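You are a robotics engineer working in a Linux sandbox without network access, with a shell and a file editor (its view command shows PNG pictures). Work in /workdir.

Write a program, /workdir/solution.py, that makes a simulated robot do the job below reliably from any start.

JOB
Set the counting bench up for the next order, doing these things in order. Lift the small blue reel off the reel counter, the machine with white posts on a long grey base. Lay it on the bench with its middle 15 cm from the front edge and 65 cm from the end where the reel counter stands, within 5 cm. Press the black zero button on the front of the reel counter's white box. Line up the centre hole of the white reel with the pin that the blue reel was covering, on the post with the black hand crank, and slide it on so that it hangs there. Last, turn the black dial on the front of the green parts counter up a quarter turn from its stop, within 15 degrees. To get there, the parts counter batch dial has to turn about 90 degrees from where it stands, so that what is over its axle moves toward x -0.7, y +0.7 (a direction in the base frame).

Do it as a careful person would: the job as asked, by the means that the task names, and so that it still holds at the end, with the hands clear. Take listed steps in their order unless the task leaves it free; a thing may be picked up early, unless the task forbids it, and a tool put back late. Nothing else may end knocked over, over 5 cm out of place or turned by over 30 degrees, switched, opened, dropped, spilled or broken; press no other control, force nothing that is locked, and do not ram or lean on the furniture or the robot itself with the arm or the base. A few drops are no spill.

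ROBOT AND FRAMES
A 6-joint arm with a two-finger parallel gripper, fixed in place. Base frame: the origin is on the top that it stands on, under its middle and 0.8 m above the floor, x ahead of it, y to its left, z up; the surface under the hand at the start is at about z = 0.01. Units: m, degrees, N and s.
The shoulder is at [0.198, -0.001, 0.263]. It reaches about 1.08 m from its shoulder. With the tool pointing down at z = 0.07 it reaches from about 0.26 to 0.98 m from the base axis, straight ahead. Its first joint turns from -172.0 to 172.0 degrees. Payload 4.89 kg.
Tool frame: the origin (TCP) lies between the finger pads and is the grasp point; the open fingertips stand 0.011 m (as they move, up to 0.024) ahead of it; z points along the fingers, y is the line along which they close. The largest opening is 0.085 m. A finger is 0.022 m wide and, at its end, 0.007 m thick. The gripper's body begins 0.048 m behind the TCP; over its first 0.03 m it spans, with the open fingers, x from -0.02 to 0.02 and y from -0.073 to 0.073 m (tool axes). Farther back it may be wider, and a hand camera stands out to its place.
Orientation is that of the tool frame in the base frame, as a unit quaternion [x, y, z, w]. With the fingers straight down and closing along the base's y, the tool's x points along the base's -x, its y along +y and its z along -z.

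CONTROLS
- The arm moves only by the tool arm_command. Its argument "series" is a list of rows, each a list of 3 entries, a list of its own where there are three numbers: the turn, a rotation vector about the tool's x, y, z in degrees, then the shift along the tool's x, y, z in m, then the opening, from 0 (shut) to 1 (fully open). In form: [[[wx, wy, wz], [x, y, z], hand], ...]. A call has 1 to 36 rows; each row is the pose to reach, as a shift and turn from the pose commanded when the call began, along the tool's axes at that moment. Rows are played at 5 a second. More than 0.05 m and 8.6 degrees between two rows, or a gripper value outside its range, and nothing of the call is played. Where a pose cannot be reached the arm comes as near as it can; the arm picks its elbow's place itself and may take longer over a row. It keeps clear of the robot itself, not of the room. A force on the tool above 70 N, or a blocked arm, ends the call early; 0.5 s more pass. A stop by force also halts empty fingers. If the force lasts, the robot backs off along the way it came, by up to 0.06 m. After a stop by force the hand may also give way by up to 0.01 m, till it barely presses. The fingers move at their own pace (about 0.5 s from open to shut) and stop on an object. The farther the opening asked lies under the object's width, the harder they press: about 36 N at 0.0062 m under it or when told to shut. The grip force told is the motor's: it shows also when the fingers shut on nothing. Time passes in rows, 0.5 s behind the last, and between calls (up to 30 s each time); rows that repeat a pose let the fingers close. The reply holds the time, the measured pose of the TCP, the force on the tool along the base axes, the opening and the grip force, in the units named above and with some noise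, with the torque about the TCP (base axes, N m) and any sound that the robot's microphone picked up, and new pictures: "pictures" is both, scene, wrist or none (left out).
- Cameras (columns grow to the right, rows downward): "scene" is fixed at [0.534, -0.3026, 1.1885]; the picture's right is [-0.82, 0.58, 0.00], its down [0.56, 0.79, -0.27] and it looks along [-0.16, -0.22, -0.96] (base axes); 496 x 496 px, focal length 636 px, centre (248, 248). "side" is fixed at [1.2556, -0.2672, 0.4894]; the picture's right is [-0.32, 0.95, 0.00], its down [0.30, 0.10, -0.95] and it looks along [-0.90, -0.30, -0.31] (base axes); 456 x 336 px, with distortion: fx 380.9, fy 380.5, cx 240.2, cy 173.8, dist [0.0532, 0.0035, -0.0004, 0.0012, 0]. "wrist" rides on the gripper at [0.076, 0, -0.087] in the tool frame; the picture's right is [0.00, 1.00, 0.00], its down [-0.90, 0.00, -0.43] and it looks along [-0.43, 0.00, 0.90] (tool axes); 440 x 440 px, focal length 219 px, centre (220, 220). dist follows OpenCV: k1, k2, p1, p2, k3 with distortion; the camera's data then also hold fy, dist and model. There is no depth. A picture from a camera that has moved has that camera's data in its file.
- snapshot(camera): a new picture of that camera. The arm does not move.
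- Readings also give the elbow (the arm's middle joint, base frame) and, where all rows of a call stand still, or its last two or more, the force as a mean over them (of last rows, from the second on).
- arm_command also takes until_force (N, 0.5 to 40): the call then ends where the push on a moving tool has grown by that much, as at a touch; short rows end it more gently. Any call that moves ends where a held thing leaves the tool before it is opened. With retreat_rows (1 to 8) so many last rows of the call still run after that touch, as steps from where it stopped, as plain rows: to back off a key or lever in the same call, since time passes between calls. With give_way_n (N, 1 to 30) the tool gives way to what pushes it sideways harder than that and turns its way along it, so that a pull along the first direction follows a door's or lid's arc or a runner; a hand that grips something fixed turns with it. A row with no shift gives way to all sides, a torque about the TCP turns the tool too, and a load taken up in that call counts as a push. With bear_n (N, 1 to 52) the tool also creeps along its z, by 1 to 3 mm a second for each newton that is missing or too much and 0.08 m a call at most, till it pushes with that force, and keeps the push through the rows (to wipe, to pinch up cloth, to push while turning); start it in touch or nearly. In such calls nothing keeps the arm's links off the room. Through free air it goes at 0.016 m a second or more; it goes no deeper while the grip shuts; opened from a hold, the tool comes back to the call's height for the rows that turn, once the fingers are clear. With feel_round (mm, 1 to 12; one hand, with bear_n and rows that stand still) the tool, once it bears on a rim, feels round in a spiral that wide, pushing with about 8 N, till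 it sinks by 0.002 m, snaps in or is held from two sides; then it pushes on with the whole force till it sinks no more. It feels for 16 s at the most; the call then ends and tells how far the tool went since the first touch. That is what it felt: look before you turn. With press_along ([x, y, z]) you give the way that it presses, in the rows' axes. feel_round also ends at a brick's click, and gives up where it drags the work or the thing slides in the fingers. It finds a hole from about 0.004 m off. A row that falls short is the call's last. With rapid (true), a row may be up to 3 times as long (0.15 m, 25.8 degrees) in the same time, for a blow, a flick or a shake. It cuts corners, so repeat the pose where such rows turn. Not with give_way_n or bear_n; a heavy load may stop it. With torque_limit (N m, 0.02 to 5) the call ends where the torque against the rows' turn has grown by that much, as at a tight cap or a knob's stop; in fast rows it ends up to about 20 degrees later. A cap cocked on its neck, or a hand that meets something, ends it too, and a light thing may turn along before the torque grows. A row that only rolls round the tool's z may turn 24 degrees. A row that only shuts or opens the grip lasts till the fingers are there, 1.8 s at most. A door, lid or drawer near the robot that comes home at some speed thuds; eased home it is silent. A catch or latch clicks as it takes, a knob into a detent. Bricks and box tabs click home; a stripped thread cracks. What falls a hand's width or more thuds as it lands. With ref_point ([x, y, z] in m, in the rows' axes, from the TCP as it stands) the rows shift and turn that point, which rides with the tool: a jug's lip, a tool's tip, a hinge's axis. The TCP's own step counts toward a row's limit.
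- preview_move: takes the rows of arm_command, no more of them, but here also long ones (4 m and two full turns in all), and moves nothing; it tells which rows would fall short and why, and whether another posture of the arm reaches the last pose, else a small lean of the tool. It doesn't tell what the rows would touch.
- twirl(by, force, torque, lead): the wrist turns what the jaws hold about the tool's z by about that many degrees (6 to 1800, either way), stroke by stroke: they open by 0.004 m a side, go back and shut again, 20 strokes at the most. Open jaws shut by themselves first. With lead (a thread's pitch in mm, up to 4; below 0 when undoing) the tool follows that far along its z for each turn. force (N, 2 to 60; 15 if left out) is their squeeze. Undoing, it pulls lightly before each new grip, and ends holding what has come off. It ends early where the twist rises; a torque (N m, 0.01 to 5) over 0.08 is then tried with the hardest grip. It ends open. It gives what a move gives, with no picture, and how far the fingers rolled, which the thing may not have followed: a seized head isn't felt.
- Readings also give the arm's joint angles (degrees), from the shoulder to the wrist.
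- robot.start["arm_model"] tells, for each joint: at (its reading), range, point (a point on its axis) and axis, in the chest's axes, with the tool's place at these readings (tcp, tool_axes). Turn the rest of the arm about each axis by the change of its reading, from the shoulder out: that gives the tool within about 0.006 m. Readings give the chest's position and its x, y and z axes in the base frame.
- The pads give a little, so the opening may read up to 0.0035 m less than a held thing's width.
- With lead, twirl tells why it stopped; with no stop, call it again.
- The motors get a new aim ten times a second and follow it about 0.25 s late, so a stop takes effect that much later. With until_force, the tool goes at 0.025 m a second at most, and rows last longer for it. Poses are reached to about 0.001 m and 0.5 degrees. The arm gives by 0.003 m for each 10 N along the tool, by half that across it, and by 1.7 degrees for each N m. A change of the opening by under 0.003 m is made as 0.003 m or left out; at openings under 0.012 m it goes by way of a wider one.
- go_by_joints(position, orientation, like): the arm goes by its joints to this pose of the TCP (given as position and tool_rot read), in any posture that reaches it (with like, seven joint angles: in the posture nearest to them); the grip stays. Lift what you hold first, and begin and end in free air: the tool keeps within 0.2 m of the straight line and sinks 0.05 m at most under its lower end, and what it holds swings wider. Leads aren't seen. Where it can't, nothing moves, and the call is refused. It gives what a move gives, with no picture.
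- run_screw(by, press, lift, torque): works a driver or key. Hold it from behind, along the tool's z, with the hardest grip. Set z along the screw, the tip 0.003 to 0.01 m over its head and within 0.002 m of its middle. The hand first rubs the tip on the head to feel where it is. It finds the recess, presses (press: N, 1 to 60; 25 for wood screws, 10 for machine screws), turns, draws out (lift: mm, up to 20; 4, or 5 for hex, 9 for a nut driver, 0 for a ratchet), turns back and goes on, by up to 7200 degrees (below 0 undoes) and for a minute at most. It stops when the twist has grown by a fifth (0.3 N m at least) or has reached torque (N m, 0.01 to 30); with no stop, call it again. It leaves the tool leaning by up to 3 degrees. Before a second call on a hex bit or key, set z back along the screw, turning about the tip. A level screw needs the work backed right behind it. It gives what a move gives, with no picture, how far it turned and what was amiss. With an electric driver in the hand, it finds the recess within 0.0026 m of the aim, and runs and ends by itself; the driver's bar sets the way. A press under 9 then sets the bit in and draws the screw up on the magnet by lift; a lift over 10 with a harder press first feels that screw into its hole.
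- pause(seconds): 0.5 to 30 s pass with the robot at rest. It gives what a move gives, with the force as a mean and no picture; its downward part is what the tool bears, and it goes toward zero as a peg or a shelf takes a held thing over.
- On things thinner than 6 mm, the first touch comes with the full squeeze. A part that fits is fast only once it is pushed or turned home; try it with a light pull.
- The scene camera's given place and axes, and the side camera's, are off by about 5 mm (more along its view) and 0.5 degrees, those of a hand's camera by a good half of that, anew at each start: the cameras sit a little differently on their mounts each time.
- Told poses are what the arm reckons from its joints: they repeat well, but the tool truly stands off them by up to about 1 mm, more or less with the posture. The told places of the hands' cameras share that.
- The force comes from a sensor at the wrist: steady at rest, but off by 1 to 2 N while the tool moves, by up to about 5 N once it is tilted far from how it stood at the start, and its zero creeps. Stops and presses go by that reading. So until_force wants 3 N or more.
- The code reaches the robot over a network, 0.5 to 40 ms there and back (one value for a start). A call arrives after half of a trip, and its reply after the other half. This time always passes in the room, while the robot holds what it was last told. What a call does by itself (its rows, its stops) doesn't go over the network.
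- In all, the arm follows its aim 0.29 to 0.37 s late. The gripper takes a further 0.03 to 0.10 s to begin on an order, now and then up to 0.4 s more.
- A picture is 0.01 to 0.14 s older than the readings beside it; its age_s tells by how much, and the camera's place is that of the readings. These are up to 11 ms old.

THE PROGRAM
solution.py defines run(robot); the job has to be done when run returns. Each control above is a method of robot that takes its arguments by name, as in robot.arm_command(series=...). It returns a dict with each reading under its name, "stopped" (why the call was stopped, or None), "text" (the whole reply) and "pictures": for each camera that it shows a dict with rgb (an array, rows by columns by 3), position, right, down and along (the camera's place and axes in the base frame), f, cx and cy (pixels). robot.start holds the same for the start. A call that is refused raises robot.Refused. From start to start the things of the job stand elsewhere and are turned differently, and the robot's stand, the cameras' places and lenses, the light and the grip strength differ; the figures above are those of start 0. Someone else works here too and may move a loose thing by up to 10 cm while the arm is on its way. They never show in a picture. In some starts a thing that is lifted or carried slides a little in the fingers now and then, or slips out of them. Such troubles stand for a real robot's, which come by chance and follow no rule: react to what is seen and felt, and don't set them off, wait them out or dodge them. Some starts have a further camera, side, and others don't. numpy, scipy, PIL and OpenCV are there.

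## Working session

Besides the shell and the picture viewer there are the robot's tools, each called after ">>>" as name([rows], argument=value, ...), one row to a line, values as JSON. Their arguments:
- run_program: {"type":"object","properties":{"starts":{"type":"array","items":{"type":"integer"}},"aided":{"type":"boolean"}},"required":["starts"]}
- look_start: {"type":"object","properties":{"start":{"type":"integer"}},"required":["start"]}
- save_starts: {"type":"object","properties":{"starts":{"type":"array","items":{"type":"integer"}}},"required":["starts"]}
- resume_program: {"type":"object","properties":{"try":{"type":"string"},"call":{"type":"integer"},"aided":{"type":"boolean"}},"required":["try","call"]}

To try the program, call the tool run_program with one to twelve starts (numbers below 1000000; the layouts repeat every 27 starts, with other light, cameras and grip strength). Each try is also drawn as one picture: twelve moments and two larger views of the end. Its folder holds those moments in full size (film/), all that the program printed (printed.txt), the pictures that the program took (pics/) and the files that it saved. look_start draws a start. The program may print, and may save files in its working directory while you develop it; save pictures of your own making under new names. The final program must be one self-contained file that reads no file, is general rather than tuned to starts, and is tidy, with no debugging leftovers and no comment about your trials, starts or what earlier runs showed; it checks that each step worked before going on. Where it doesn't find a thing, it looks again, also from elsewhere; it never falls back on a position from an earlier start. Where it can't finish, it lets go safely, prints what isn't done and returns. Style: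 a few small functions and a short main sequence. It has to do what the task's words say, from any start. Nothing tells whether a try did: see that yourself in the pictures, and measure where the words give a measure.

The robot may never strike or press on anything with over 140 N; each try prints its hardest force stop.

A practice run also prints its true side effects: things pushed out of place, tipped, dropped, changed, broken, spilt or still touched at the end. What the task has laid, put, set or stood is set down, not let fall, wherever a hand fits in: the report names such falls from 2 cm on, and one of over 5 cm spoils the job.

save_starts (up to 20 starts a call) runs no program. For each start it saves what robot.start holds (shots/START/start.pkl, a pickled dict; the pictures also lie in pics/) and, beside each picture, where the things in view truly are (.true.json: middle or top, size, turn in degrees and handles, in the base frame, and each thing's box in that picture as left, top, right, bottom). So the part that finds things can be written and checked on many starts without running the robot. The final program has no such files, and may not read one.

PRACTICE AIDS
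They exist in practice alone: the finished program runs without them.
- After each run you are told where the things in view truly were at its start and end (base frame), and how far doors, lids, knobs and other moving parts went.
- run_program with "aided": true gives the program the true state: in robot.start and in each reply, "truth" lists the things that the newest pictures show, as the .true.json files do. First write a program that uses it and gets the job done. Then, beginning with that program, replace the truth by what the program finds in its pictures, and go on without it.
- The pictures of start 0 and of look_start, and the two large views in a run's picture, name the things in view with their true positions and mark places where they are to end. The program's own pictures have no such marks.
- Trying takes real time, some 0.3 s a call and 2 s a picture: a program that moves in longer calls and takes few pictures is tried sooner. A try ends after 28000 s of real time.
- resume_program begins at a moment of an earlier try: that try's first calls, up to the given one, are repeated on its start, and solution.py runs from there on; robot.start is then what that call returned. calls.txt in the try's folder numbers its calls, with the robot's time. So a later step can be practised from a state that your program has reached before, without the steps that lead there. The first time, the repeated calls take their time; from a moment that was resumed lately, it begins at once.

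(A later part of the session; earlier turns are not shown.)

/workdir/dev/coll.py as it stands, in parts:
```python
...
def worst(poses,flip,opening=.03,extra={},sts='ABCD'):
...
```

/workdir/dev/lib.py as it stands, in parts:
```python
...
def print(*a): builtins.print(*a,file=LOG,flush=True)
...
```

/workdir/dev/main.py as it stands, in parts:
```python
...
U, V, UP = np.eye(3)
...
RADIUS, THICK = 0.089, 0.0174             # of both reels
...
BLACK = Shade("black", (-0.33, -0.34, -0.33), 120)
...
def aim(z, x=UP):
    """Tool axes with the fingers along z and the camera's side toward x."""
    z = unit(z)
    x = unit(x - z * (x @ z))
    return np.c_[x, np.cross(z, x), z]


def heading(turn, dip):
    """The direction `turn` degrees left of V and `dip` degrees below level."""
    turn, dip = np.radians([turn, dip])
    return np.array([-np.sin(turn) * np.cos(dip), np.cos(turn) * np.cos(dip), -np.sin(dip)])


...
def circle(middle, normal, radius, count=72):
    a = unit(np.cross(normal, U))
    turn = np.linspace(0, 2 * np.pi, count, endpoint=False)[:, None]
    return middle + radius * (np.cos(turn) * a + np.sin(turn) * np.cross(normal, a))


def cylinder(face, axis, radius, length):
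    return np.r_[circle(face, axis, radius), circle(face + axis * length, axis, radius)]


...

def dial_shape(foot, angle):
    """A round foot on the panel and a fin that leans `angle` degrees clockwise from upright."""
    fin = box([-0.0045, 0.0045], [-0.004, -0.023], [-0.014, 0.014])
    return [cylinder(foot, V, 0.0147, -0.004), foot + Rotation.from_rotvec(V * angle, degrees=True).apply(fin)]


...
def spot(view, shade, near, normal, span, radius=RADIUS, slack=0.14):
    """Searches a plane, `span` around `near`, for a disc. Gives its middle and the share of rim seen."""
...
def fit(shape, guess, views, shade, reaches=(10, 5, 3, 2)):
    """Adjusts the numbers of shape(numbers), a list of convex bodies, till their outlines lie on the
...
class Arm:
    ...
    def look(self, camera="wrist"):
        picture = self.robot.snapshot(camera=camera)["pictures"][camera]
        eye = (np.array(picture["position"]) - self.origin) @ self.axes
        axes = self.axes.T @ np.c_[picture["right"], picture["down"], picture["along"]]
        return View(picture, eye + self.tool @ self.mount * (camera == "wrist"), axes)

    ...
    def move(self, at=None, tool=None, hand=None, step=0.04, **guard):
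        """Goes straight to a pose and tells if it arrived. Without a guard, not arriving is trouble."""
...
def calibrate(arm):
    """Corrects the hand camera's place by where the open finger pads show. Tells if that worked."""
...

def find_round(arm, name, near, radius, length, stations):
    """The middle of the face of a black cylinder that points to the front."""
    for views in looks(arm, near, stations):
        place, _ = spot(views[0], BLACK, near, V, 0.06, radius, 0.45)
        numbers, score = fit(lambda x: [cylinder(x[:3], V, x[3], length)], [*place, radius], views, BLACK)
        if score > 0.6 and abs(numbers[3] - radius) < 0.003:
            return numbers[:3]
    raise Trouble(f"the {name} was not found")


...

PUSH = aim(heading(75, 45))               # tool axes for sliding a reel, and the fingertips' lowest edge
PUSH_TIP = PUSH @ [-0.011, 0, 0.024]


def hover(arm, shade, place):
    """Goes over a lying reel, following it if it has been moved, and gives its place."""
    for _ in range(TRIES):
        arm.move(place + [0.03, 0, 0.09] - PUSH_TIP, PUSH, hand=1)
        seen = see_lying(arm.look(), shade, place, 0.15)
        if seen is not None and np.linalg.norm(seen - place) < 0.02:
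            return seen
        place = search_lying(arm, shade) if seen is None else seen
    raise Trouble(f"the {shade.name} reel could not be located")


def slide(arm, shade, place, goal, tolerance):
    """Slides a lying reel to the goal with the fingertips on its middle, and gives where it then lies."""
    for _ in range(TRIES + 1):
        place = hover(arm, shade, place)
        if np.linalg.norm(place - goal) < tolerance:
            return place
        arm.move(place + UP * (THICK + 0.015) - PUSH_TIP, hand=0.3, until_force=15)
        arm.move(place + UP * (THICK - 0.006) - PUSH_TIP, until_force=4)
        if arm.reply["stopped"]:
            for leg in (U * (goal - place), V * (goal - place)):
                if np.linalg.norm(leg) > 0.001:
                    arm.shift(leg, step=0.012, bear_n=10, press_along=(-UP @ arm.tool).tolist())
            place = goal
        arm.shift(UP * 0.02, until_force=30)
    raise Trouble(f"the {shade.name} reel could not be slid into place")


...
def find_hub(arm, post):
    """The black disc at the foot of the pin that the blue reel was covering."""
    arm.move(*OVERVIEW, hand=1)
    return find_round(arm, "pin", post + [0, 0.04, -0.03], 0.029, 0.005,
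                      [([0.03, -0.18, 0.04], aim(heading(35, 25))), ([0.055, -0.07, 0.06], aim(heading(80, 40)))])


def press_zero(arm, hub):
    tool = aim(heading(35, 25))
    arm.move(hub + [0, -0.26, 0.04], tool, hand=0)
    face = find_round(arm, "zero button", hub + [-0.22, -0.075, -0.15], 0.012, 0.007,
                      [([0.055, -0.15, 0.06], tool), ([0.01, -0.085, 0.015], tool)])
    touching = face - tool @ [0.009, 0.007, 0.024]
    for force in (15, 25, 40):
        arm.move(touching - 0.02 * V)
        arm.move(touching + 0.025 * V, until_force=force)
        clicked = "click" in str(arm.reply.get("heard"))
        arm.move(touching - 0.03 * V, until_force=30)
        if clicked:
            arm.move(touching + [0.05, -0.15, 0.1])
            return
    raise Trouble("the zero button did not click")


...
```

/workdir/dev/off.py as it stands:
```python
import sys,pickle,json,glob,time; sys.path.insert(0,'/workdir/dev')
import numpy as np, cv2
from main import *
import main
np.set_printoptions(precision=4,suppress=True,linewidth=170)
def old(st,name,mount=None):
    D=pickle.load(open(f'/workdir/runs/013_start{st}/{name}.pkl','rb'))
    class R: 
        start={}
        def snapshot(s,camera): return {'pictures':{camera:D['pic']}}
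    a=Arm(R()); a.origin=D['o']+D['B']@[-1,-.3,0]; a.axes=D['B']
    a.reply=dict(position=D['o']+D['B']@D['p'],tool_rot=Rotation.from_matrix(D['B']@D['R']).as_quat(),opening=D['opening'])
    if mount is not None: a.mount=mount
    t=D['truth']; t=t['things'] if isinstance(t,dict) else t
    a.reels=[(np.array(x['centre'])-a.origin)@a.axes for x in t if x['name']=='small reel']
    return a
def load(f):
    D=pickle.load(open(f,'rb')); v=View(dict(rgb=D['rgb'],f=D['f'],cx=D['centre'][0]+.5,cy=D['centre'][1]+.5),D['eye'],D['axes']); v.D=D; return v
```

```bash
cd /workdir && cat > /tmp/c2.py <<'E'
import sys; sys.path.insert(0,'/workdir/dev')
from coll import *
import main as M
O=np.array([-1,-.3,0])
for phi,el in((75,45),(60,45),(50,45),(60,55),(45,55)):
  R=M.aim(M.heading(phi,el)); tip=R@[-.011,0,.024]; out=[]
  for u,v in((.3,.27),(.42,.27),(.54,.27),(.65,.26),(.75,.26),(.3,.04),(.67,.04),(.8,.1)):
    p=np.array([u,v,.017])+O-tip
    d,t=worst([(p,R),(p+[.03,0,.073],R)],True,.03); out.append('%.2f,%.2f: %s'%(u,v,t.split(' ')[1]+' '+t.split(' ')[2]+' '+' '.join(t.split(' ')[6:8]) if t!='far' else t))
  print(phi,el,' | '.join(out))
E
python3 /tmp/c2.py
cat > dev/t3.py <<'E'
from off import *
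sets=[]
for st in [1,12,3,24,17]:
    a=old(st,'over'); calibrate(a); m=a.mount
    g=lambda *n:[old(st,k,m).look() for k in n]
    sets.append((st,g('btn1','btn2'),g('wdrag_pre0','hub1')))
r='runs/014_start8/v%d.pkl'
sets.append((8,[load(r%12),load(r%13)],[])); sets.append((8,[load(r%16),load(r%17)],[]))
T=np.array([.38,.387,.07])
for st,b,e in sets:
    p,_=spot(b[0],BLACK,T+[.01,.005,-.01],V,.06,.012,.45)
    x,q=fit(lambda x:[cylinder(x[:3],V,.0104,.011),circle(x[:3]+V*x[3],V,x[4])],[*p,.008,.014],b,BLACK)
    y,q2=fit(lambda x:[cylinder(x[:3],V,.0104,.012),circle(x[:3]+V*.008,V,.0135)],p,b,BLACK)
    print(st,((x[:3]-T)*1e3).round(1),x[3:],'%.2f'%q,((y-T)*1e3).round(1),'%.2f'%q2)
E
python3 dev/t3.py
```

```text
75 45 0.30,0.27: far | 0.42,0.27: w1/pin 16 q4 45 | 0.54,0.27: link/handle 50 q4 58 | 0.65,0.26: link/handle 47 q3 47 | 0.75,0.26: w1/bowl 33 q3 31 | 0.30,0.04: far | 0.67,0.04: link/bench 61 q3 44 | 0.80,0.10: link/bench 61 q3 20
60 45 0.30,0.27: far | 0.42,0.27: w1/pin 39 q4 43 | 0.54,0.27: w1/pin 46 q4 57 | 0.65,0.26: link/bench 61 q3 48 | 0.75,0.26: w1/bowl 54 q3 31 | 0.30,0.04: far | 0.67,0.04: link/bench 61 q5 49 | 0.80,0.10: link/bench 61 q3 25
50 45 0.30,0.27: far | 0.42,0.27: link/bench 61 q4 37 | 0.54,0.27: w1/pin 50 q4 53 | 0.65,0.26: link/bench 61 q3 51 | 0.75,0.26: link/bench 61 q3 34 | 0.30,0.04: far | 0.67,0.04: link/bench 61 q5 43 | 0.80,0.10: link/bench 61 q3 31
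60 55 0.30,0.27: far | 0.42,0.27: fore/pin 67 q4 23 | 0.54,0.27: w1/pin 34 q4 41 | 0.65,0.26: link/handle 53 q4 51 | 0.75,0.26: w1/bowl 57 q3 40 | 0.30,0.04: far | 0.67,0.04: link/bench 68 q4 43 | 0.80,0.10: link/bench 68 q3 32
45 55 0.30,0.27: far | 0.42,0.27: link/bench 68 q3 11 | 0.54,0.27: w1/pin 43 q4 35 | 0.65,0.26: link/handle 66 q4 47 | 0.75,0.26: link/bench 68 q3 42 | 0.30,0.04: far | 0.67,0.04: link/bench 68 q4 33 | 0.80,0.10: link/bench 68 q3 37
1 [0.7 1.4 1.5] [0.0059 0.0143] 0.80 [ 1.7 -3.4  4.6] 0.62
12 [1.2 1.  1.8] [0.0094 0.0112] 0.75 [ 0.3  2.9 -0.6] 0.65
3 [-0.3  1.1  0.8] [0.0061 0.0142] 0.78 [ 0.7 -2.8  3.1] 0.65
24 [0.2 1.3 0.7] [0.0056 0.0146] 0.74 [ 0.4 -1.7  2.4] 0.61
17 [1.1 0.3 2.4] [0.0054 0.0145] 0.69 [ 1.4 -2.7  4. ] 0.58
8 [2.4 3.4 1.4] [0.006  0.0142] 0.80 [ 3.7 -2.   4.9] 0.63
8 [2.6 1.3 4.1] [0.006 0.014] 0.74 [ 2.8 -1.2  5.5] 0.71
```

```bash
cd /workdir && cat > /tmp/c2.py <<'E'
import sys; sys.path.insert(0,'/workdir/dev')
from coll import *
import main as M
O=np.array([-1,-.3,0])
for phi,el in((60,45),(62,40),(65,38),(60,35)):
  R=M.aim(M.heading(phi,el)); tip=R@[-.011,0,.024]; out=[]
  for u,v in((.30,.27),(.33,.27),(.36,.27),(.39,.27),(.45,.27),(.54,.27),(.65,.27),(.33,.04),(.36,.04),(.39,.04),(.67,.04)):
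    p=np.array([u,v,.017])+O-tip
    d,t=worst([(p,R),(p+[.03,0,.073],R)],True,.03); out.append('%.2f,%.2f: %s'%(u,v,t.split(' ')[1]+' '+t.split(' ')[2]+' '+' '.join(t.split(' ')[6:8]) if t!='far' else t))
  print(phi,el,' | '.join(out))
E
python3 /tmp/c2.py
```

```text
60 45 0.30,0.27: far | 0.33,0.27: far | 0.36,0.27: link/bench 61 q3 18 | 0.39,0.27: w1/pin 59 q3 35 | 0.45,0.27: w1/pin 29 q4 47 | 0.54,0.27: w1/pin 46 q4 57 | 0.65,0.27: link/handle 54 q3 48 | 0.33,0.04: far | 0.36,0.04: far | 0.39,0.04: link/bench 61 q3 16 | 0.67,0.04: link/bench 61 q5 49
62 40 0.30,0.27: far | 0.33,0.27: body/bench 55 q3 13 | 0.36,0.27: body/bench 55 q3 33 | 0.39,0.27: w1/pin 39 q3 45 | 0.45,0.27: w1/pin 24 q2 54 | 0.54,0.27: body/bench 55 q3 63 | 0.65,0.27: body/bench 55 q3 44 | 0.33,0.04: far | 0.36,0.04: body/bench 55 q3 10 | 0.39,0.04: body/bench 55 q3 31 | 0.67,0.04: body/bench 55 q3 46
65 38 0.30,0.27: far | 0.33,0.27: body/bench 53 q3 23 | 0.36,0.27: w1/pin 45 q3 38 | 0.39,0.27: w1/pin 25 q2 47 | 0.45,0.27: w1/pin 18 q2 55 | 0.54,0.27: body/bench 53 q3 61 | 0.65,0.27: w1/bowl 46 q3 42 | 0.33,0.04: far | 0.36,0.04: body/bench 53 q3 24 | 0.39,0.04: body/bench 53 q3 38 | 0.67,0.04: body/bench 53 q3 43
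60 35 0.30,0.27: far | 0.33,0.27: body/bench 49 q3 26 | 0.36,0.27: body/bench 49 q3 40 | 0.39,0.27: w1/pin 37 q2 47 | 0.45,0.27: w1/pin 30 q2 55 | 0.54,0.27: body/bench 49 q3 59 | 0.65,0.27: body/bench 49 q3 40 | 0.33,0.04: far | 0.36,0.04: body/bench 49 q3 20 | 0.39,0.04: body/bench 49 q3 36 | 0.67,0.04: body/bench 49 q5 42
```

```bash
cd /workdir && python3 - <<'E'
s=open('dev/main.py').read()
def rep(a,b):
    global s
    assert s.count(a)==1,a
    s=s.replace(a,b)
rep('''def find_round(arm, name, near, radius, length, stations):
    """The middle of the face of a black cylinder that points to the front."""''','''def find_round(arm, name, shape, radius, near, stations):
    """The middle of the face of a round black part that points to the front."""''')
rep('''        numbers, score = fit(lambda x: [cylinder(x[:3], V, x[3], length)], [*place, radius], views, BLACK)
        if score > 0.6 and abs(numbers[3] - radius) < 0.003:
            return numbers[:3]
''','''        face, score = fit(shape, place, views, BLACK)
        if score > 0.5 and np.linalg.norm(face - place) < 0.03:
            return face
''')
rep('''def dial_shape(''','''def hub_shape(face):
    return [cylinder(face, V, 0.029, 0.005)]


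def button_shape(face):
    return [cylinder(face, V, 0.0104, 0.011), circle(face + V * 0.006, V, 0.0143)]


def dial_shape(''')
rep('''"pin", post + [0, 0.04, -0.03], 0.029, 0.005,''','''"pin", hub_shape, 0.029, post + [0, 0.04, -0.03],''')
rep('''"zero button", hub + [-0.22, -0.075, -0.15], 0.012, 0.007,''','''"zero button", button_shape, 0.012, hub + [-0.22, -0.075, -0.15],''')
rep('''PUSH = aim(heading(75, 45))               # tool axes for sliding a reel, and the fingertips' lowest edge
PUSH_TIP = PUSH @ [-0.011, 0, 0.024]
''','''def over(place, height):
    """The pose with the fingertips this high over a lying reel; over its near side if it lies far off."""
    tool = aim(heading(60, 35))
    return place + [max(0, 0.37 - place[0]), 0, THICK + height] - tool @ [-0.011, 0, 0.024], tool
''')
rep("arm.move(place + [0.03, 0, 0.09] - PUSH_TIP, PUSH, hand=1)","arm.move(*over(place + 0.03 * U, 0.08), hand=1)")
rep("arm.move(place + UP * (THICK + 0.015) - PUSH_TIP, hand=0.3, until_force=15)","arm.move(*over(place, 0.025), hand=0.3)")
rep("arm.move(place + UP * (THICK - 0.006) - PUSH_TIP, until_force=4)","arm.move(*over(place, -0.006), until_force=4)")
open('dev/main.py','w').write(s)
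E
python3 dev/dry.py "(.31,.15)"; cat dev/main.py dev/trace.py > solution.py
```

```text
looks:325              (7, 'q4 D') w1/upright 34 C q5 0
grip:446               (26, 'q3 B') body/bench 17 D q5 131
grip:447               (36, 'q3 B') body/bench 17 D q5 127
set_down:496           (33, 'q5 D') body/bench 16 D q5 137
withdraw:457           (33, 'q5 D') body/bench 16 D q5 137
withdraw:458           (26, 'q5 D') body/bench 22 C q5 144
withdraw:459           (26, 'q5 D') body/bench 47 A q5 144
rise:254               (11, 'q4 D') link/bench 74 B q5 130
press_zero:571         (29, 'q3 C') link/wbox 10 C q5 0
take_from_bench:482    (43, 'q5 D') body/bench 22 D q5 127
thread:520             (13, 'q4 C') w1/upright 75 B q5 0
turn_dial:594          (12, 'q4 D') link/plate 122 B q5 0
turn_dial:603          (14, 'q3 B') body/plate 4 B q5 0
turn_dial:604          (14, 'q3 B') body/plate 4 B q5 0
turn_dial:605          (14, 'q3 B') body/plate 7 B q5 0
turn_dial:606          (18, 'q3 B') body/plate 12 B q5 0
turn_dial:609          (12, 'q4 D') link/plate 61 B q5 0
```

>>> run_program(starts=[8,1], aided=true)

```text
start 8: the program ran to its end; ended at 164 s after 111 calls; force stops 0; side effects: none; picture: runs/015_start8/film.png
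truly, at the start (base frame, m): small reel middle [0.7, -0.219, 0.244], turned 0.0 degrees; counting bench top [0.3, -0.1, 0.0], turned 180.0 degrees; reel counter zero button middle [0.92, -0.192, 0.07], slid to -0.0 (shut 0.0, open 0.004); small reel middle [0.862, 0.001, 0.009], turned 77.0 degrees; reel counter take-up spindle pin top [0.7, -0.225, 0.225], turned 180.0 degrees; parts counter batch dial middle [0.345, -0.159, 0.065], turned to -0.0 degrees (shut 0.0, open 140.0); parts counter power switch middle [0.28, -0.157, 0.065], turned to -25.0 degrees (shut -25.0, open 25.0)
truly, at the end (base frame, m): small reel middle [0.654, 0.055, 0.009], turned -2.0 degrees; counting bench top [0.3, -0.1, 0.0], turned 180.0 degrees; reel counter zero button middle [0.92, -0.192, 0.07], slid to -0.0 (shut 0.0, open 0.004); small reel middle [0.699, -0.25, 0.218], turned 0.0 degrees; reel counter take-up spindle pin top [0.7, -0.225, 0.225], turned 180.0 degrees; parts counter batch dial middle [0.345, -0.159, 0.065], turned to 93.9 degrees (shut 0.0, open 140.0); reel counter take-up spindle middle [0.7, -0.255, 0.22], turned to 0.0 degrees (shut 0.0, open 360.0); reel counter crank middle [0.62, -0.207, 0.087], turned to 0.0 degrees (shut 0.0, open 360.0); parts counter start button middle [0.45, -0.2, 0.128], slid to -0.0 (shut 0.0, open 0.004)
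truly, parts that move: reel counter zero button slides from 0 (shut) to 4 (open) mm: -0 at the start, -0 to 4 on the way, -0 at the end; parts counter batch dial turns from 0 (shut) to 140 (open) degrees: -0 at the start, -0 to 93.9 on the way, 93.9 at the end; parts counter power switch turns from -25 (shut) to 25 (open) degrees: -25 at the start, -25 to -25 on the way, -25 at the end; reel counter take-up spindle turns from 0 (shut) to 360 (open) degrees: -0 at the start, -0 to -0 on the way, 0 at the end; reel counter crank turns from 0 (shut) to 360 (open) degrees: -0 at the start, -0 to -0 on the way, 0 at the end; parts counter start button slides from 0 (shut) to 4 (open) mm: -0 at the start, -0 to -0 on the way, -0 at the end; reel counter supply spindle turns from 0 (shut) to 360 (open) degrees: -0 at the start, -0 to -0 on the way, -0 at the end
The bench is set up.

start 1: the program ran to its end; ended at 159 s after 111 calls; force stops 0; side effects: none; picture: runs/015_start1/film.png
truly, at the start (base frame, m): small reel middle [0.269, -0.65, 0.244], turned -45.0 degrees; counting bench top [0.071, -0.283, 0.0], turned 135.0 degrees; reel counter zero button middle [0.444, -0.786, 0.07], slid to -0.0 (shut 0.0, open 0.004); small reel middle [0.562, -0.592, 0.009], turned 127.0 degrees; reel counter take-up spindle pin top [0.266, -0.654, 0.225], turned 135.0 degrees; parts counter batch dial middle [0.061, -0.356, 0.065], turned to -0.0 degrees (shut 0.0, open 140.0); parts counter start button middle [0.106, -0.46, 0.128], slid to -0.0 (shut 0.0, open 0.004)
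truly, at the end (base frame, m): small reel middle [0.431, -0.429, 0.009], turned -46.0 degrees; counting bench top [0.071, -0.283, 0.0], turned 135.0 degrees; reel counter zero button middle [0.444, -0.786, 0.07], slid to -0.0 (shut 0.0, open 0.004); small reel middle [0.247, -0.671, 0.218], turned 135.0 degrees; reel counter take-up spindle pin top [0.266, -0.654, 0.225], turned 135.0 degrees; parts counter batch dial middle [0.061, -0.356, 0.065], turned to 93.2 degrees (shut 0.0, open 140.0); reel counter take-up spindle middle [0.244, -0.675, 0.22], turned to 0.1 degrees (shut 0.0, open 360.0); reel counter crank middle [0.222, -0.585, 0.087], turned to 0.1 degrees (shut 0.0, open 360.0); parts counter start button middle [0.106, -0.46, 0.128], slid to -0.0 (shut 0.0, open 0.004)
truly, parts that move: reel counter zero button slides from 0 (shut) to 4 (open) mm: -0 at the start, -0 to 3.8 on the way, -0 at the end; parts counter batch dial turns from 0 (shut) to 140 (open) degrees: -0 at the start, -0 to 93.2 on the way, 93.2 at the end; parts counter start button slides from 0 (shut) to 4 (open) mm: -0 at the start, -0 to -0 on the way, -0 at the end; reel counter crank turns from 0 (shut) to 360 (open) degrees: -0 at the start, -0 to 0.1 on the way, 0.1 at the end; reel counter take-up spindle turns from 0 (shut) to 360 (open) degrees: -0 at the start, -0 to 0.1 on the way, 0.1 at the end; parts counter power switch turns from -25 (shut) to 25 (open) degrees: -25 at the start, -25 to -25 on the way, -25 at the end; reel counter supply spindle turns from 0 (shut) to 360 (open) degrees: -0 at the start, -0 to -0 on the way, -0 at the end
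The bench is set up.
```

```bash
cd /workdir && for s in 8 1; do grep -E "FRAME|\* (best_)?fit|measure_hold" runs/015_start$s/log.txt | sed 's/np.float64//; s/array//' | cut -c1-130; done
```

```text
   * fit square_up<survey (([-0.4339, -0.5906,  0.3182]), (0.48333333333333334))
   * best_fit calibrate<survey (([-0.0049, -0.0006,  0.0058]), (0.8916666666666667))
   * fit square_up<survey (([-0.0234,  0.0027, -0.0784]), (0.125))
   * best_fit calibrate<survey (([ 0.0002,  0.0004, -0.0003]), (0.8916666666666667))
   * fit square_up<survey (([-0.0129,  0.0012, -0.0349]), (0.10833333333333334))
   * best_fit calibrate<survey (([-0.0001, -0.0005,  0.    ]), (0.8791666666666667))
   * fit square_up<survey (([-0.0102, -0.0001, -0.0027]), (0.4666666666666667))
   FRAME [1.3023 0.2028 0.    ] -179.85597521217923 mid [ 0.303  -0.0997  0.    ] mount [ 0.0048  0.0007 -0.0056] post [0.606  0.4
   * best_fit find_on_post<lay_blue (([ 0.603 ,  0.4196,  0.2448, -0.0276, -0.3615]), (0.9))
   * fit see_lying<search_lying (([0.4401, 0.1992]), (1.0))
   * fit see_lying<hover (([0.6705, 0.0395]), (0.7083333333333334))
   * fit see_lying<hover (([0.6496, 0.1469]), (0.7583333333333333))
   * fit find_round<find_hub (([0.6037, 0.4634, 0.2204]), (0.8833333333333333))
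   * fit find_round<press_zero (([0.3837, 0.3913, 0.0704]), (0.7979166666666667))
   * fit see_lying<search_lying (([0.4404, 0.1994]), (1.0))
   * fit see_lying<hover (([0.4412, 0.2008]), (0.7333333333333333))
   * fit see_lying<hover (([0.4411, 0.039 ]), (0.7333333333333333))
   LOOK v21 measure_hold<thread
   * fit measure_hold<thread (([0.0005, 0.0004]), (0.5333333333333333))
   * measure_hold thread<hang_white [-0.052   0.      0.0485]
   * fit hangs<hang_white (([0.605 , 0.4501, 0.2188]), (0.8583333333333333))
   * best_fit find_dial<turn_dial (([  0.9587,   0.3683,   0.0652, -65.8415]), (0.5791666666666667))
   * best_fit find_dial<turn_dial (([   0.9591,    0.369 ,    0.0645, -159.0705]), (0.5958333333333333))
   * fit see_lying<search_lying (([0.6492, 0.1462]), (1.0))
   * fit square_up<survey (([-0.3811, -0.6248,  0.403 ]), (0.475))
   * best_fit calibrate<survey (([-0.0009,  0.0007, -0.0006]), (0.9))
   * fit square_up<survey (([-0.0188,  0.003 , -0.0756]), (0.125))
   * best_fit calibrate<survey (([-0.0001,  0.0003,  0.0001]), (0.925))
   * fit square_up<survey (([-0.0022,  0.0018, -0.0339]), (0.125))
   * best_fit calibrate<survey (([-0.0001,  0.0004, -0.    ]), (0.8875))
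   * fit square_up<survey (([-0.0057, -0.0001, -0.0026]), (0.4666666666666667))
   FRAME [ 0.9968 -0.7823  0.    ] 135.150484024674 mid [ 0.0763 -0.2898  0.    ] mount [ 0.0011 -0.0013  0.0006] post [0.6001 0.4
   * best_fit find_on_post<lay_blue (([ 0.6078,  0.4185,  0.2452, -0.0262, -0.3666]), (0.9625))
   * fit see_lying<search_lying (([0.4404, 0.1715]), (1.0))
   * fit see_lying<hover (([0.6699, 0.0386]), (0.8583333333333333))
   * fit see_lying<hover (([0.6495, 0.1485]), (0.8416666666666667))
   * fit find_round<find_hub (([0.6084, 0.4619, 0.2216]), (0.8375))
   * fit find_round<press_zero (([0.3887, 0.389 , 0.0715]), (0.7770833333333333))
   * fit see_lying<search_lying (([0.4408, 0.1716]), (1.0))
   * fit see_lying<hover (([0.4419, 0.1725]), (0.85))
   * fit see_lying<hover (([0.4411, 0.0384]), (0.8333333333333334))
   LOOK v21 measure_hold<thread
   * fit measure_hold<thread (([-0.0003, -0.0009]), (0.55))
   * measure_hold thread<hang_white [-0.0512 -0.      0.0479]
   * fit hangs<hang_white (([0.6094, 0.4491, 0.2194]), (0.8666666666666667))
   * best_fit find_dial<turn_dial (([  0.9633,   0.368 ,   0.0648, -66.7362]), (0.5916666666666667))
   * best_fit find_dial<turn_dial (([   0.9632,    0.368 ,    0.0647, -160.0985]), (0.5854166666666667))
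   * fit see_lying<search_lying (([0.6489, 0.1487]), (1.0))
```

>>> run_program(starts=[100,101,102,103,104,105,106,107])

```text
start 100: the program ran to its end; ended at 166 s after 111 calls; force stops 0; side effects: none; picture: runs/016_start100/film.png
truly, at the start (base frame, m): small reel middle [0.305, -0.685, 0.244], turned -45.0 degrees; counting bench top [0.106, -0.318, 0.0], turned 135.0 degrees; reel counter zero button middle [0.48, -0.822, 0.07], slid to -0.0 (shut 0.0, open 0.004); small reel middle [0.63, -0.641, 0.009], turned 60.0 degrees; reel counter take-up spindle pin top [0.301, -0.689, 0.225], turned 135.0 degrees; parts counter batch dial middle [0.096, -0.391, 0.065], turned to -0.0 degrees (shut 0.0, open 140.0); parts counter start button middle [0.142, -0.495, 0.128], slid to -0.0 (shut 0.0, open 0.004); reel counter crank middle [0.257, -0.62, 0.087], turned to -0.0 degrees (shut 0.0, open 360.0)
truly, at the end (base frame, m): small reel middle [0.459, -0.457, 0.009], turned -46.0 degrees; counting bench top [0.106, -0.318, 0.0], turned 135.0 degrees; reel counter zero button middle [0.48, -0.822, 0.07], slid to -0.0 (shut 0.0, open 0.004); small reel middle [0.283, -0.707, 0.217], turned -45.0 degrees; reel counter take-up spindle pin top [0.301, -0.689, 0.225], turned 135.0 degrees; parts counter batch dial middle [0.096, -0.391, 0.065], turned to 92.9 degrees (shut 0.0, open 140.0); reel counter take-up spindle middle [0.28, -0.71, 0.22], turned to -0.7 degrees (shut 0.0, open 360.0); reel counter crank middle [0.257, -0.62, 0.087], turned to -0.7 degrees (shut 0.0, open 360.0); parts counter start button middle [0.142, -0.495, 0.128], slid to -0.0 (shut 0.0, open 0.004)
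truly, parts that move: reel counter zero button slides from 0 (shut) to 4 (open) mm: -0 at the start, -0 to 4 on the way, -0 at the end; parts counter batch dial turns from 0 (shut) to 140 (open) degrees: -0 at the start, -0 to 92.9 on the way, 92.9 at the end; parts counter start button slides from 0 (shut) to 4 (open) mm: -0 at the start, -0 to -0 on the way, -0 at the end; reel counter crank turns from 0 (shut) to 360 (open) degrees: -0 at the start, -0.7 to -0 on the way, -0.7 at the end; parts counter power switch turns from -25 (shut) to 25 (open) degrees: -25 at the start, -25 to -25 on the way, -25 at the end; reel counter take-up spindle turns from 0 (shut) to 360 (open) degrees: -0 at the start, -0.7 to -0 on the way, -0.7 at the end; reel counter supply spindle turns from 0 (shut) to 360 (open) degrees: -0 at the start, -0 to -0 on the way, -0 at the end
The bench is set up.

start 101: the program ran to its end; ended at 160 s after 111 calls; force stops 0; side effects: none; picture: runs/016_start101/film.png
truly, at the start (base frame, m): small reel middle [0.34, -0.65, 0.244], turned -45.0 degrees; counting bench top [0.141, -0.283, 0.0], turned 135.0 degrees; reel counter zero button middle [0.515, -0.786, 0.07], slid to -0.0 (shut 0.0, open 0.004); small reel middle [0.61, -0.637, 0.009], turned -36.0 degrees; reel counter take-up spindle pin top [0.336, -0.654, 0.225], turned 135.0 degrees; parts counter batch dial middle [0.132, -0.356, 0.065], turned to -0.0 degrees (shut 0.0, open 140.0); parts counter start button middle [0.177, -0.46, 0.128], slid to -0.0 (shut 0.0, open 0.004); reel counter take-up spindle middle [0.315, -0.675, 0.22], turned to -0.0 degrees (shut 0.0, open 360.0); reel counter crank middle [0.292, -0.585, 0.087], turned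 to -0.0 degrees (shut 0.0, open 360.0)
truly, at the end (base frame, m): small reel middle [0.494, -0.419, 0.009], turned -46.0 degrees; counting bench top [0.141, -0.283, 0.0], turned 135.0 degrees; reel counter zero button middle [0.515, -0.786, 0.07], slid to -0.0 (shut 0.0, open 0.004); small reel middle [0.319, -0.671, 0.218], turned -45.0 degrees; reel counter take-up spindle pin top [0.336, -0.654, 0.225], turned 135.0 degrees; parts counter batch dial middle [0.132, -0.356, 0.065], turned to 92.9 degrees (shut 0.0, open 140.0); reel counter take-up spindle middle [0.315, -0.675, 0.22], turned to -0.2 degrees (shut 0.0, open 360.0); reel counter crank middle [0.292, -0.585, 0.087], turned to -0.2 degrees (shut 0.0, open 360.0); parts counter start button middle [0.177, -0.46, 0.128], slid to -0.0 (shut 0.0, open 0.004)
truly, parts that move: reel counter zero button slides from 0 (shut) to 4 (open) mm: -0 at the start, -0 to 3.5 on the way, -0 at the end; parts counter batch dial turns from 0 (shut) to 140 (open) degrees: -0 at the start, -0 to 92.9 on the way, 92.9 at the end; parts counter start button slides from 0 (shut) to 4 (open) mm: -0 at the start, -0 to -0 on the way, -0 at the end; reel counter take-up spindle turns from 0 (shut) to 360 (open) degrees: -0 at the start, -0.2 to -0 on the way, -0.2 at the end; reel counter crank turns from 0 (shut) to 360 (open) degrees: -0 at the start, -0.2 to -0 on the way, -0.2 at the end; parts counter power switch turns from -25 (shut) to 25 (open) degrees: -25 at the start, -25 to -25 on the way, -25 at the end; reel counter supply spindle turns from 0 (shut) to 360 (open) degrees: -0 at the start, -0 to -0 on the way, -0 at the end
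The bench is set up.

start 102: the program ran to its end; ended at 166 s after 111 calls; force stops 0; side effects: none; picture: runs/016_start102/film.png
truly, at the start (base frame, m): small reel middle [0.269, -0.65, 0.244], turned -45.0 degrees; counting bench top [0.071, -0.283, 0.0], turned 135.0 degrees; reel counter zero button middle [0.444, -0.786, 0.07], slid to -0.0 (shut 0.0, open 0.004); small reel middle [0.595, -0.583, 0.009], turned -78.0 degrees; reel counter take-up spindle pin top [0.266, -0.654, 0.225], turned 135.0 degrees; parts counter batch dial middle [0.061, -0.356, 0.065], turned to -0.0 degrees (shut 0.0, open 140.0); reel counter take-up spindle middle [0.244, -0.675, 0.22], turned to -0.0 degrees (shut 0.0, open 360.0); parts counter start button middle [0.106, -0.46, 0.128], slid to -0.0 (shut 0.0, open 0.004); reel counter crank middle [0.222, -0.585, 0.087], turned to -0.0 degrees (shut 0.0, open 360.0)
truly, at the end (base frame, m): small reel middle [0.427, -0.423, 0.009], turned -46.0 degrees; counting bench top [0.071, -0.283, 0.0], turned 135.0 degrees; reel counter zero button middle [0.444, -0.786, 0.07], slid to -0.0 (shut 0.0, open 0.004); small reel middle [0.248, -0.672, 0.218], turned -44.0 degrees; reel counter take-up spindle pin top [0.266, -0.654, 0.225], turned 135.0 degrees; parts counter batch dial middle [0.061, -0.356, 0.065], turned to 92.4 degrees (shut 0.0, open 140.0); reel counter take-up spindle middle [0.244, -0.675, 0.22], turned to -0.0 degrees (shut 0.0, open 360.0); reel counter crank middle [0.222, -0.585, 0.087], turned to -0.0 degrees (shut 0.0, open 360.0); parts counter start button middle [0.106, -0.46, 0.128], slid to -0.0 (shut 0.0, open 0.004)
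truly, parts that move: reel counter zero button slides from 0 (shut) to 4 (open) mm: -0 at the start, -0 to 3.6 on the way, -0 at the end; parts counter batch dial turns from 0 (shut) to 140 (open) degrees: -0 at the start, -0 to 92.4 on the way, 92.4 at the end; reel counter take-up spindle turns from 0 (shut) to 360 (open) degrees: -0 at the start, -0 to -0 on the way, -0 at the end; parts counter start button slides from 0 (shut) to 4 (open) mm: -0 at the start, -0 to -0 on the way, -0 at the end; reel counter crank turns from 0 (shut) to 360 (open) degrees: -0 at the start, -0 to -0 on the way, -0 at the end; parts counter power switch turns from -25 (shut) to 25 (open) degrees: -25 at the start, -25 to -25 on the way, -25 at the end; reel counter supply spindle turns from 0 (shut) to 360 (open) degrees: -0 at the start, -0 to -0 on the way, -0 at the end
The bench is set up.

start 103: the program ran to its end; ended at 165 s after 111 calls; force stops 0; side effects: none; picture: runs/016_start103/film.png
truly, at the start (base frame, m): small reel middle [0.34, -0.65, 0.244], turned -45.0 degrees; counting bench top [0.141, -0.283, 0.0], turned 135.0 degrees; reel counter zero button middle [0.515, -0.786, 0.07], slid to -0.0 (shut 0.0, open 0.004); small reel middle [0.644, -0.614, 0.009], turned 24.0 degrees; reel counter take-up spindle pin top [0.336, -0.654, 0.225], turned 135.0 degrees; parts counter batch dial middle [0.132, -0.356, 0.065], turned to -0.0 degrees (shut 0.0, open 140.0)
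truly, at the end (base frame, m): small reel middle [0.504, -0.43, 0.009], turned -46.0 degrees; counting bench top [0.141, -0.283, 0.0], turned 135.0 degrees; reel counter zero button middle [0.515, -0.786, 0.07], slid to -0.0 (shut 0.0, open 0.004); small reel middle [0.319, -0.672, 0.218], turned -45.0 degrees; reel counter take-up spindle pin top [0.336, -0.654, 0.225], turned 135.0 degrees; parts counter batch dial middle [0.132, -0.356, 0.065], turned to 93.0 degrees (shut 0.0, open 140.0); reel counter take-up spindle middle [0.315, -0.675, 0.22], turned to 0.0 degrees (shut 0.0, open 360.0); reel counter crank middle [0.292, -0.585, 0.087], turned to 0.0 degrees (shut 0.0, open 360.0); parts counter start button middle [0.177, -0.46, 0.128], slid to -0.0 (shut 0.0, open 0.004)
truly, parts that move: reel counter zero button slides from 0 (shut) to 4 (open) mm: -0 at the start, -0 to 4 on the way, -0 at the end; parts counter batch dial turns from 0 (shut) to 140 (open) degrees: -0 at the start, -0 to 93 on the way, 93 at the end; reel counter crank turns from 0 (shut) to 360 (open) degrees: -0 at the start, -0 to -0 on the way, 0 at the end; parts counter start button slides from 0 (shut) to 4 (open) mm: -0 at the start, -0 to -0 on the way, -0 at the end; parts counter power switch turns from -25 (shut) to 25 (open) degrees: -25 at the start, -25 to -25 on the way, -25 at the end; reel counter take-up spindle turns from 0 (shut) to 360 (open) degrees: -0 at the start, -0 to -0 on the way, 0 at the end; reel counter supply spindle turns from 0 (shut) to 360 (open) degrees: -0 at the start, -0 to -0 on the way, -0 at the end
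The bench is set up.

start 104: the program ran to its end; ended at 164 s after 111 calls; force stops 0; side effects: none; picture: runs/016_start104/film.png
truly, at the start (base frame, m): small reel middle [0.305, -0.685, 0.244], turned -45.0 degrees; counting bench top [0.106, -0.318, 0.0], turned 135.0 degrees; reel counter zero button middle [0.48, -0.822, 0.07], slid to -0.0 (shut 0.0, open 0.004); small reel middle [0.605, -0.657, 0.009], turned 59.0 degrees; reel counter take-up spindle pin top [0.301, -0.689, 0.225], turned 135.0 degrees; parts counter batch dial middle [0.096, -0.391, 0.065], turned to -0.0 degrees (shut 0.0, open 140.0); parts counter start button middle [0.142, -0.495, 0.128], slid to -0.0 (shut 0.0, open 0.004); reel counter take-up spindle middle [0.28, -0.71, 0.22], turned to -0.0 degrees (shut 0.0, open 360.0); parts counter power switch middle [0.052, -0.344, 0.065], turned to -25.0 degrees (shut -25.0, open 25.0); reel counter crank middle [0.257, -0.62, 0.087], turned to -0.0 degrees (shut 0.0, open 360.0)
truly, at the end (base frame, m): small reel middle [0.457, -0.456, 0.009], turned -46.0 degrees; counting bench top [0.106, -0.318, 0.0], turned 135.0 degrees; reel counter zero button middle [0.48, -0.822, 0.07], slid to -0.0 (shut 0.0, open 0.004); small reel middle [0.283, -0.706, 0.218], turned -45.0 degrees; reel counter take-up spindle pin top [0.301, -0.689, 0.225], turned 135.0 degrees; parts counter batch dial middle [0.096, -0.391, 0.065], turned to 93.4 degrees (shut 0.0, open 140.0); reel counter take-up spindle middle [0.28, -0.71, 0.22], turned to 0.0 degrees (shut 0.0, open 360.0); reel counter crank middle [0.257, -0.62, 0.087], turned to 0.0 degrees (shut 0.0, open 360.0); parts counter start button middle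 [0.142, -0.495, 0.128], slid to -0.0 (shut 0.0, open 0.004)
truly, parts that move: reel counter zero button slides from 0 (shut) to 4 (open) mm: -0 at the start, -0 to 4 on the way, -0 at the end; parts counter batch dial turns from 0 (shut) to 140 (open) degrees: -0 at the start, -0 to 93.4 on the way, 93.4 at the end; parts counter start button slides from 0 (shut) to 4 (open) mm: -0 at the start, -0 to -0 on the way, -0 at the end; reel counter take-up spindle turns from 0 (shut) to 360 (open) degrees: -0 at the start, -0 to -0 on the way, 0 at the end; parts counter power switch turns from -25 (shut) to 25 (open) degrees: -25 at the start, -25 to -25 on the way, -25 at the end; reel counter crank turns from 0 (shut) to 360 (open) degrees: -0 at the start, -0 to -0 on the way, 0 at the end; reel counter supply spindle turns from 0 (shut) to 360 (open) degrees: -0 at the start, -0 to -0 on the way, -0 at the end
The bench is set up.

start 105: the program ran to its end; ended at 172 s after 111 calls; force stops 0; side effects: none; picture: runs/016_start105/film.png
truly, at the start (base frame, m): small reel middle [0.305, -0.685, 0.244], turned -45.0 degrees; counting bench top [0.106, -0.318, 0.0], turned 135.0 degrees; reel counter zero button middle [0.48, -0.822, 0.07], slid to -0.0 (shut 0.0, open 0.004); small reel middle [0.537, -0.706, 0.009], turned -35.0 degrees; reel counter take-up spindle pin top [0.301, -0.689, 0.225], turned 135.0 degrees; parts counter batch dial middle [0.096, -0.391, 0.065], turned to -0.0 degrees (shut 0.0, open 140.0)
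truly, at the end (base frame, m): small reel middle [0.449, -0.449, 0.009], turned -47.0 degrees; counting bench top [0.106, -0.318, 0.0], turned 135.0 degrees; reel counter zero button middle [0.48, -0.822, 0.07], slid to -0.0 (shut 0.0, open 0.004); small reel middle [0.283, -0.706, 0.218], turned -45.0 degrees; reel counter take-up spindle pin top [0.301, -0.689, 0.225], turned 135.0 degrees; parts counter batch dial middle [0.096, -0.391, 0.065], turned to 93.3 degrees (shut 0.0, open 140.0); reel counter take-up spindle middle [0.28, -0.71, 0.22], turned to 0.0 degrees (shut 0.0, open 360.0); reel counter crank middle [0.257, -0.62, 0.087], turned to 0.0 degrees (shut 0.0, open 360.0); parts counter start button middle [0.142, -0.495, 0.128], slid to -0.0 (shut 0.0, open 0.004)
truly, parts that move: reel counter zero button slides from 0 (shut) to 4 (open) mm: -0 at the start, -0 to 4 on the way, -0 at the end; parts counter batch dial turns from 0 (shut) to 140 (open) degrees: -0 at the start, -0 to 93.3 on the way, 93.3 at the end; reel counter crank turns from 0 (shut) to 360 (open) degrees: -0 at the start, -0 to -0 on the way, 0 at the end; parts counter start button slides from 0 (shut) to 4 (open) mm: -0 at the start, -0 to -0 on the way, -0 at the end; reel counter take-up spindle turns from 0 (shut) to 360 (open) degrees: -0 at the start, -0 to -0 on the way, 0 at the end; parts counter power switch turns from -25 (shut) to 25 (open) degrees: -25 at the start, -25 to -25 on the way, -25 at the end; reel counter supply spindle turns from 0 (shut) to 360 (open) degrees: -0 at the start, -0 to -0 on the way, -0 at the end
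The bench is set up.

start 106: the program ran to its end; ended at 166 s after 112 calls; force stops 0; side effects: none; picture: runs/016_start106/film.png
truly, at the start (base frame, m): small reel middle [0.269, -0.65, 0.244], turned -45.0 degrees; counting bench top [0.071, -0.283, 0.0], turned 135.0 degrees; reel counter zero button middle [0.444, -0.786, 0.07], slid to -0.0 (shut 0.0, open 0.004); small reel middle [0.592, -0.59, 0.009], turned 142.0 degrees; reel counter take-up spindle pin top [0.266, -0.654, 0.225], turned 135.0 degrees; parts counter batch dial middle [0.061, -0.356, 0.065], turned to -0.0 degrees (shut 0.0, open 140.0); reel counter take-up spindle middle [0.244, -0.675, 0.22], turned to -0.0 degrees (shut 0.0, open 360.0); reel counter crank middle [0.222, -0.585, 0.087], turned to -0.0 degrees (shut 0.0, open 360.0); parts counter start button middle [0.106, -0.46, 0.128], slid to -0.0 (shut 0.0, open 0.004)
truly, at the end (base frame, m): small reel middle [0.425, -0.425, 0.009], turned -47.0 degrees; counting bench top [0.071, -0.283, 0.0], turned 135.0 degrees; reel counter zero button middle [0.444, -0.786, 0.07], slid to -0.0 (shut 0.0, open 0.004); small reel middle [0.248, -0.67, 0.218], turned 135.0 degrees; reel counter take-up spindle pin top [0.266, -0.654, 0.225], turned 135.0 degrees; parts counter batch dial middle [0.061, -0.356, 0.065], turned to 92.2 degrees (shut 0.0, open 140.0); reel counter take-up spindle middle [0.244, -0.675, 0.22], turned to -0.1 degrees (shut 0.0, open 360.0); reel counter crank middle [0.222, -0.585, 0.087], turned to -0.1 degrees (shut 0.0, open 360.0); parts counter start button middle [0.106, -0.46, 0.128], slid to -0.0 (shut 0.0, open 0.004)
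truly, parts that move: reel counter zero button slides from 0 (shut) to 4 (open) mm: -0 at the start, -0 to 3.9 on the way, -0 at the end; parts counter batch dial turns from 0 (shut) to 140 (open) degrees: -0 at the start, -0 to 92.2 on the way, 92.2 at the end; reel counter take-up spindle turns from 0 (shut) to 360 (open) degrees: -0 at the start, -0.1 to -0 on the way, -0.1 at the end; reel counter crank turns from 0 (shut) to 360 (open) degrees: -0 at the start, -0.1 to -0 on the way, -0.1 at the end; parts counter start button slides from 0 (shut) to 4 (open) mm: -0 at the start, -0 to -0 on the way, -0 at the end; parts counter power switch turns from -25 (shut) to 25 (open) degrees: -25 at the start, -25 to -25 on the way, -25 at the end; reel counter supply spindle turns from 0 (shut) to 360 (open) degrees: -0 at the start, -0 to -0 on the way, -0 at the end
The bench is set up.

start 107: the program ran to its end; ended at 162 s after 111 calls; force stops 0; side effects: none; picture: runs/016_start107/film.png
truly, at the start (base frame, m): small reel middle [0.269, -0.65, 0.244], turned -45.0 degrees; counting bench top [0.071, -0.283, 0.0], turned 135.0 degrees; reel counter zero button middle [0.444, -0.786, 0.07], slid to -0.0 (shut 0.0, open 0.004); small reel middle [0.583, -0.587, 0.009], turned -20.0 degrees; reel counter take-up spindle pin top [0.266, -0.654, 0.225], turned 135.0 degrees; parts counter batch dial middle [0.061, -0.356, 0.065], turned to -0.0 degrees (shut 0.0, open 140.0)
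truly, at the end (base frame, m): small reel middle [0.424, -0.421, 0.009], turned -46.0 degrees; counting bench top [0.071, -0.283, 0.0], turned 135.0 degrees; reel counter zero button middle [0.444, -0.786, 0.07], slid to -0.0 (shut 0.0, open 0.004); small reel middle [0.248, -0.671, 0.217], turned -45.0 degrees; reel counter take-up spindle pin top [0.266, -0.654, 0.225], turned 135.0 degrees; parts counter batch dial middle [0.061, -0.356, 0.065], turned to 92.4 degrees (shut 0.0, open 140.0); reel counter take-up spindle middle [0.244, -0.675, 0.22], turned to -0.0 degrees (shut 0.0, open 360.0); reel counter crank middle [0.222, -0.585, 0.087], turned to -0.0 degrees (shut 0.0, open 360.0); parts counter start button middle [0.106, -0.46, 0.128], slid to -0.0 (shut 0.0, open 0.004)
truly, parts that move: reel counter zero button slides from 0 (shut) to 4 (open) mm: -0 at the start, -0 to 4 on the way, -0 at the end; parts counter batch dial turns from 0 (shut) to 140 (open) degrees: -0 at the start, -0 to 92.4 on the way, 92.4 at the end; reel counter crank turns from 0 (shut) to 360 (open) degrees: -0 at the start, -0 to -0 on the way, -0 at the end; parts counter start button slides from 0 (shut) to 4 (open) mm: -0 at the start, -0 to -0 on the way, -0 at the end; reel counter take-up spindle turns from 0 (shut) to 360 (open) degrees: -0 at the start, -0 to -0 on the way, -0 at the end; parts counter power switch turns from -25 (shut) to 25 (open) degrees: -25 at the start, -25 to -25 on the way, -25 at the end; reel counter supply spindle turns from 0 (shut) to 360 (open) degrees: -0 at the start, -0 to -0 on the way, -0 at the end
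The bench is set up.
```

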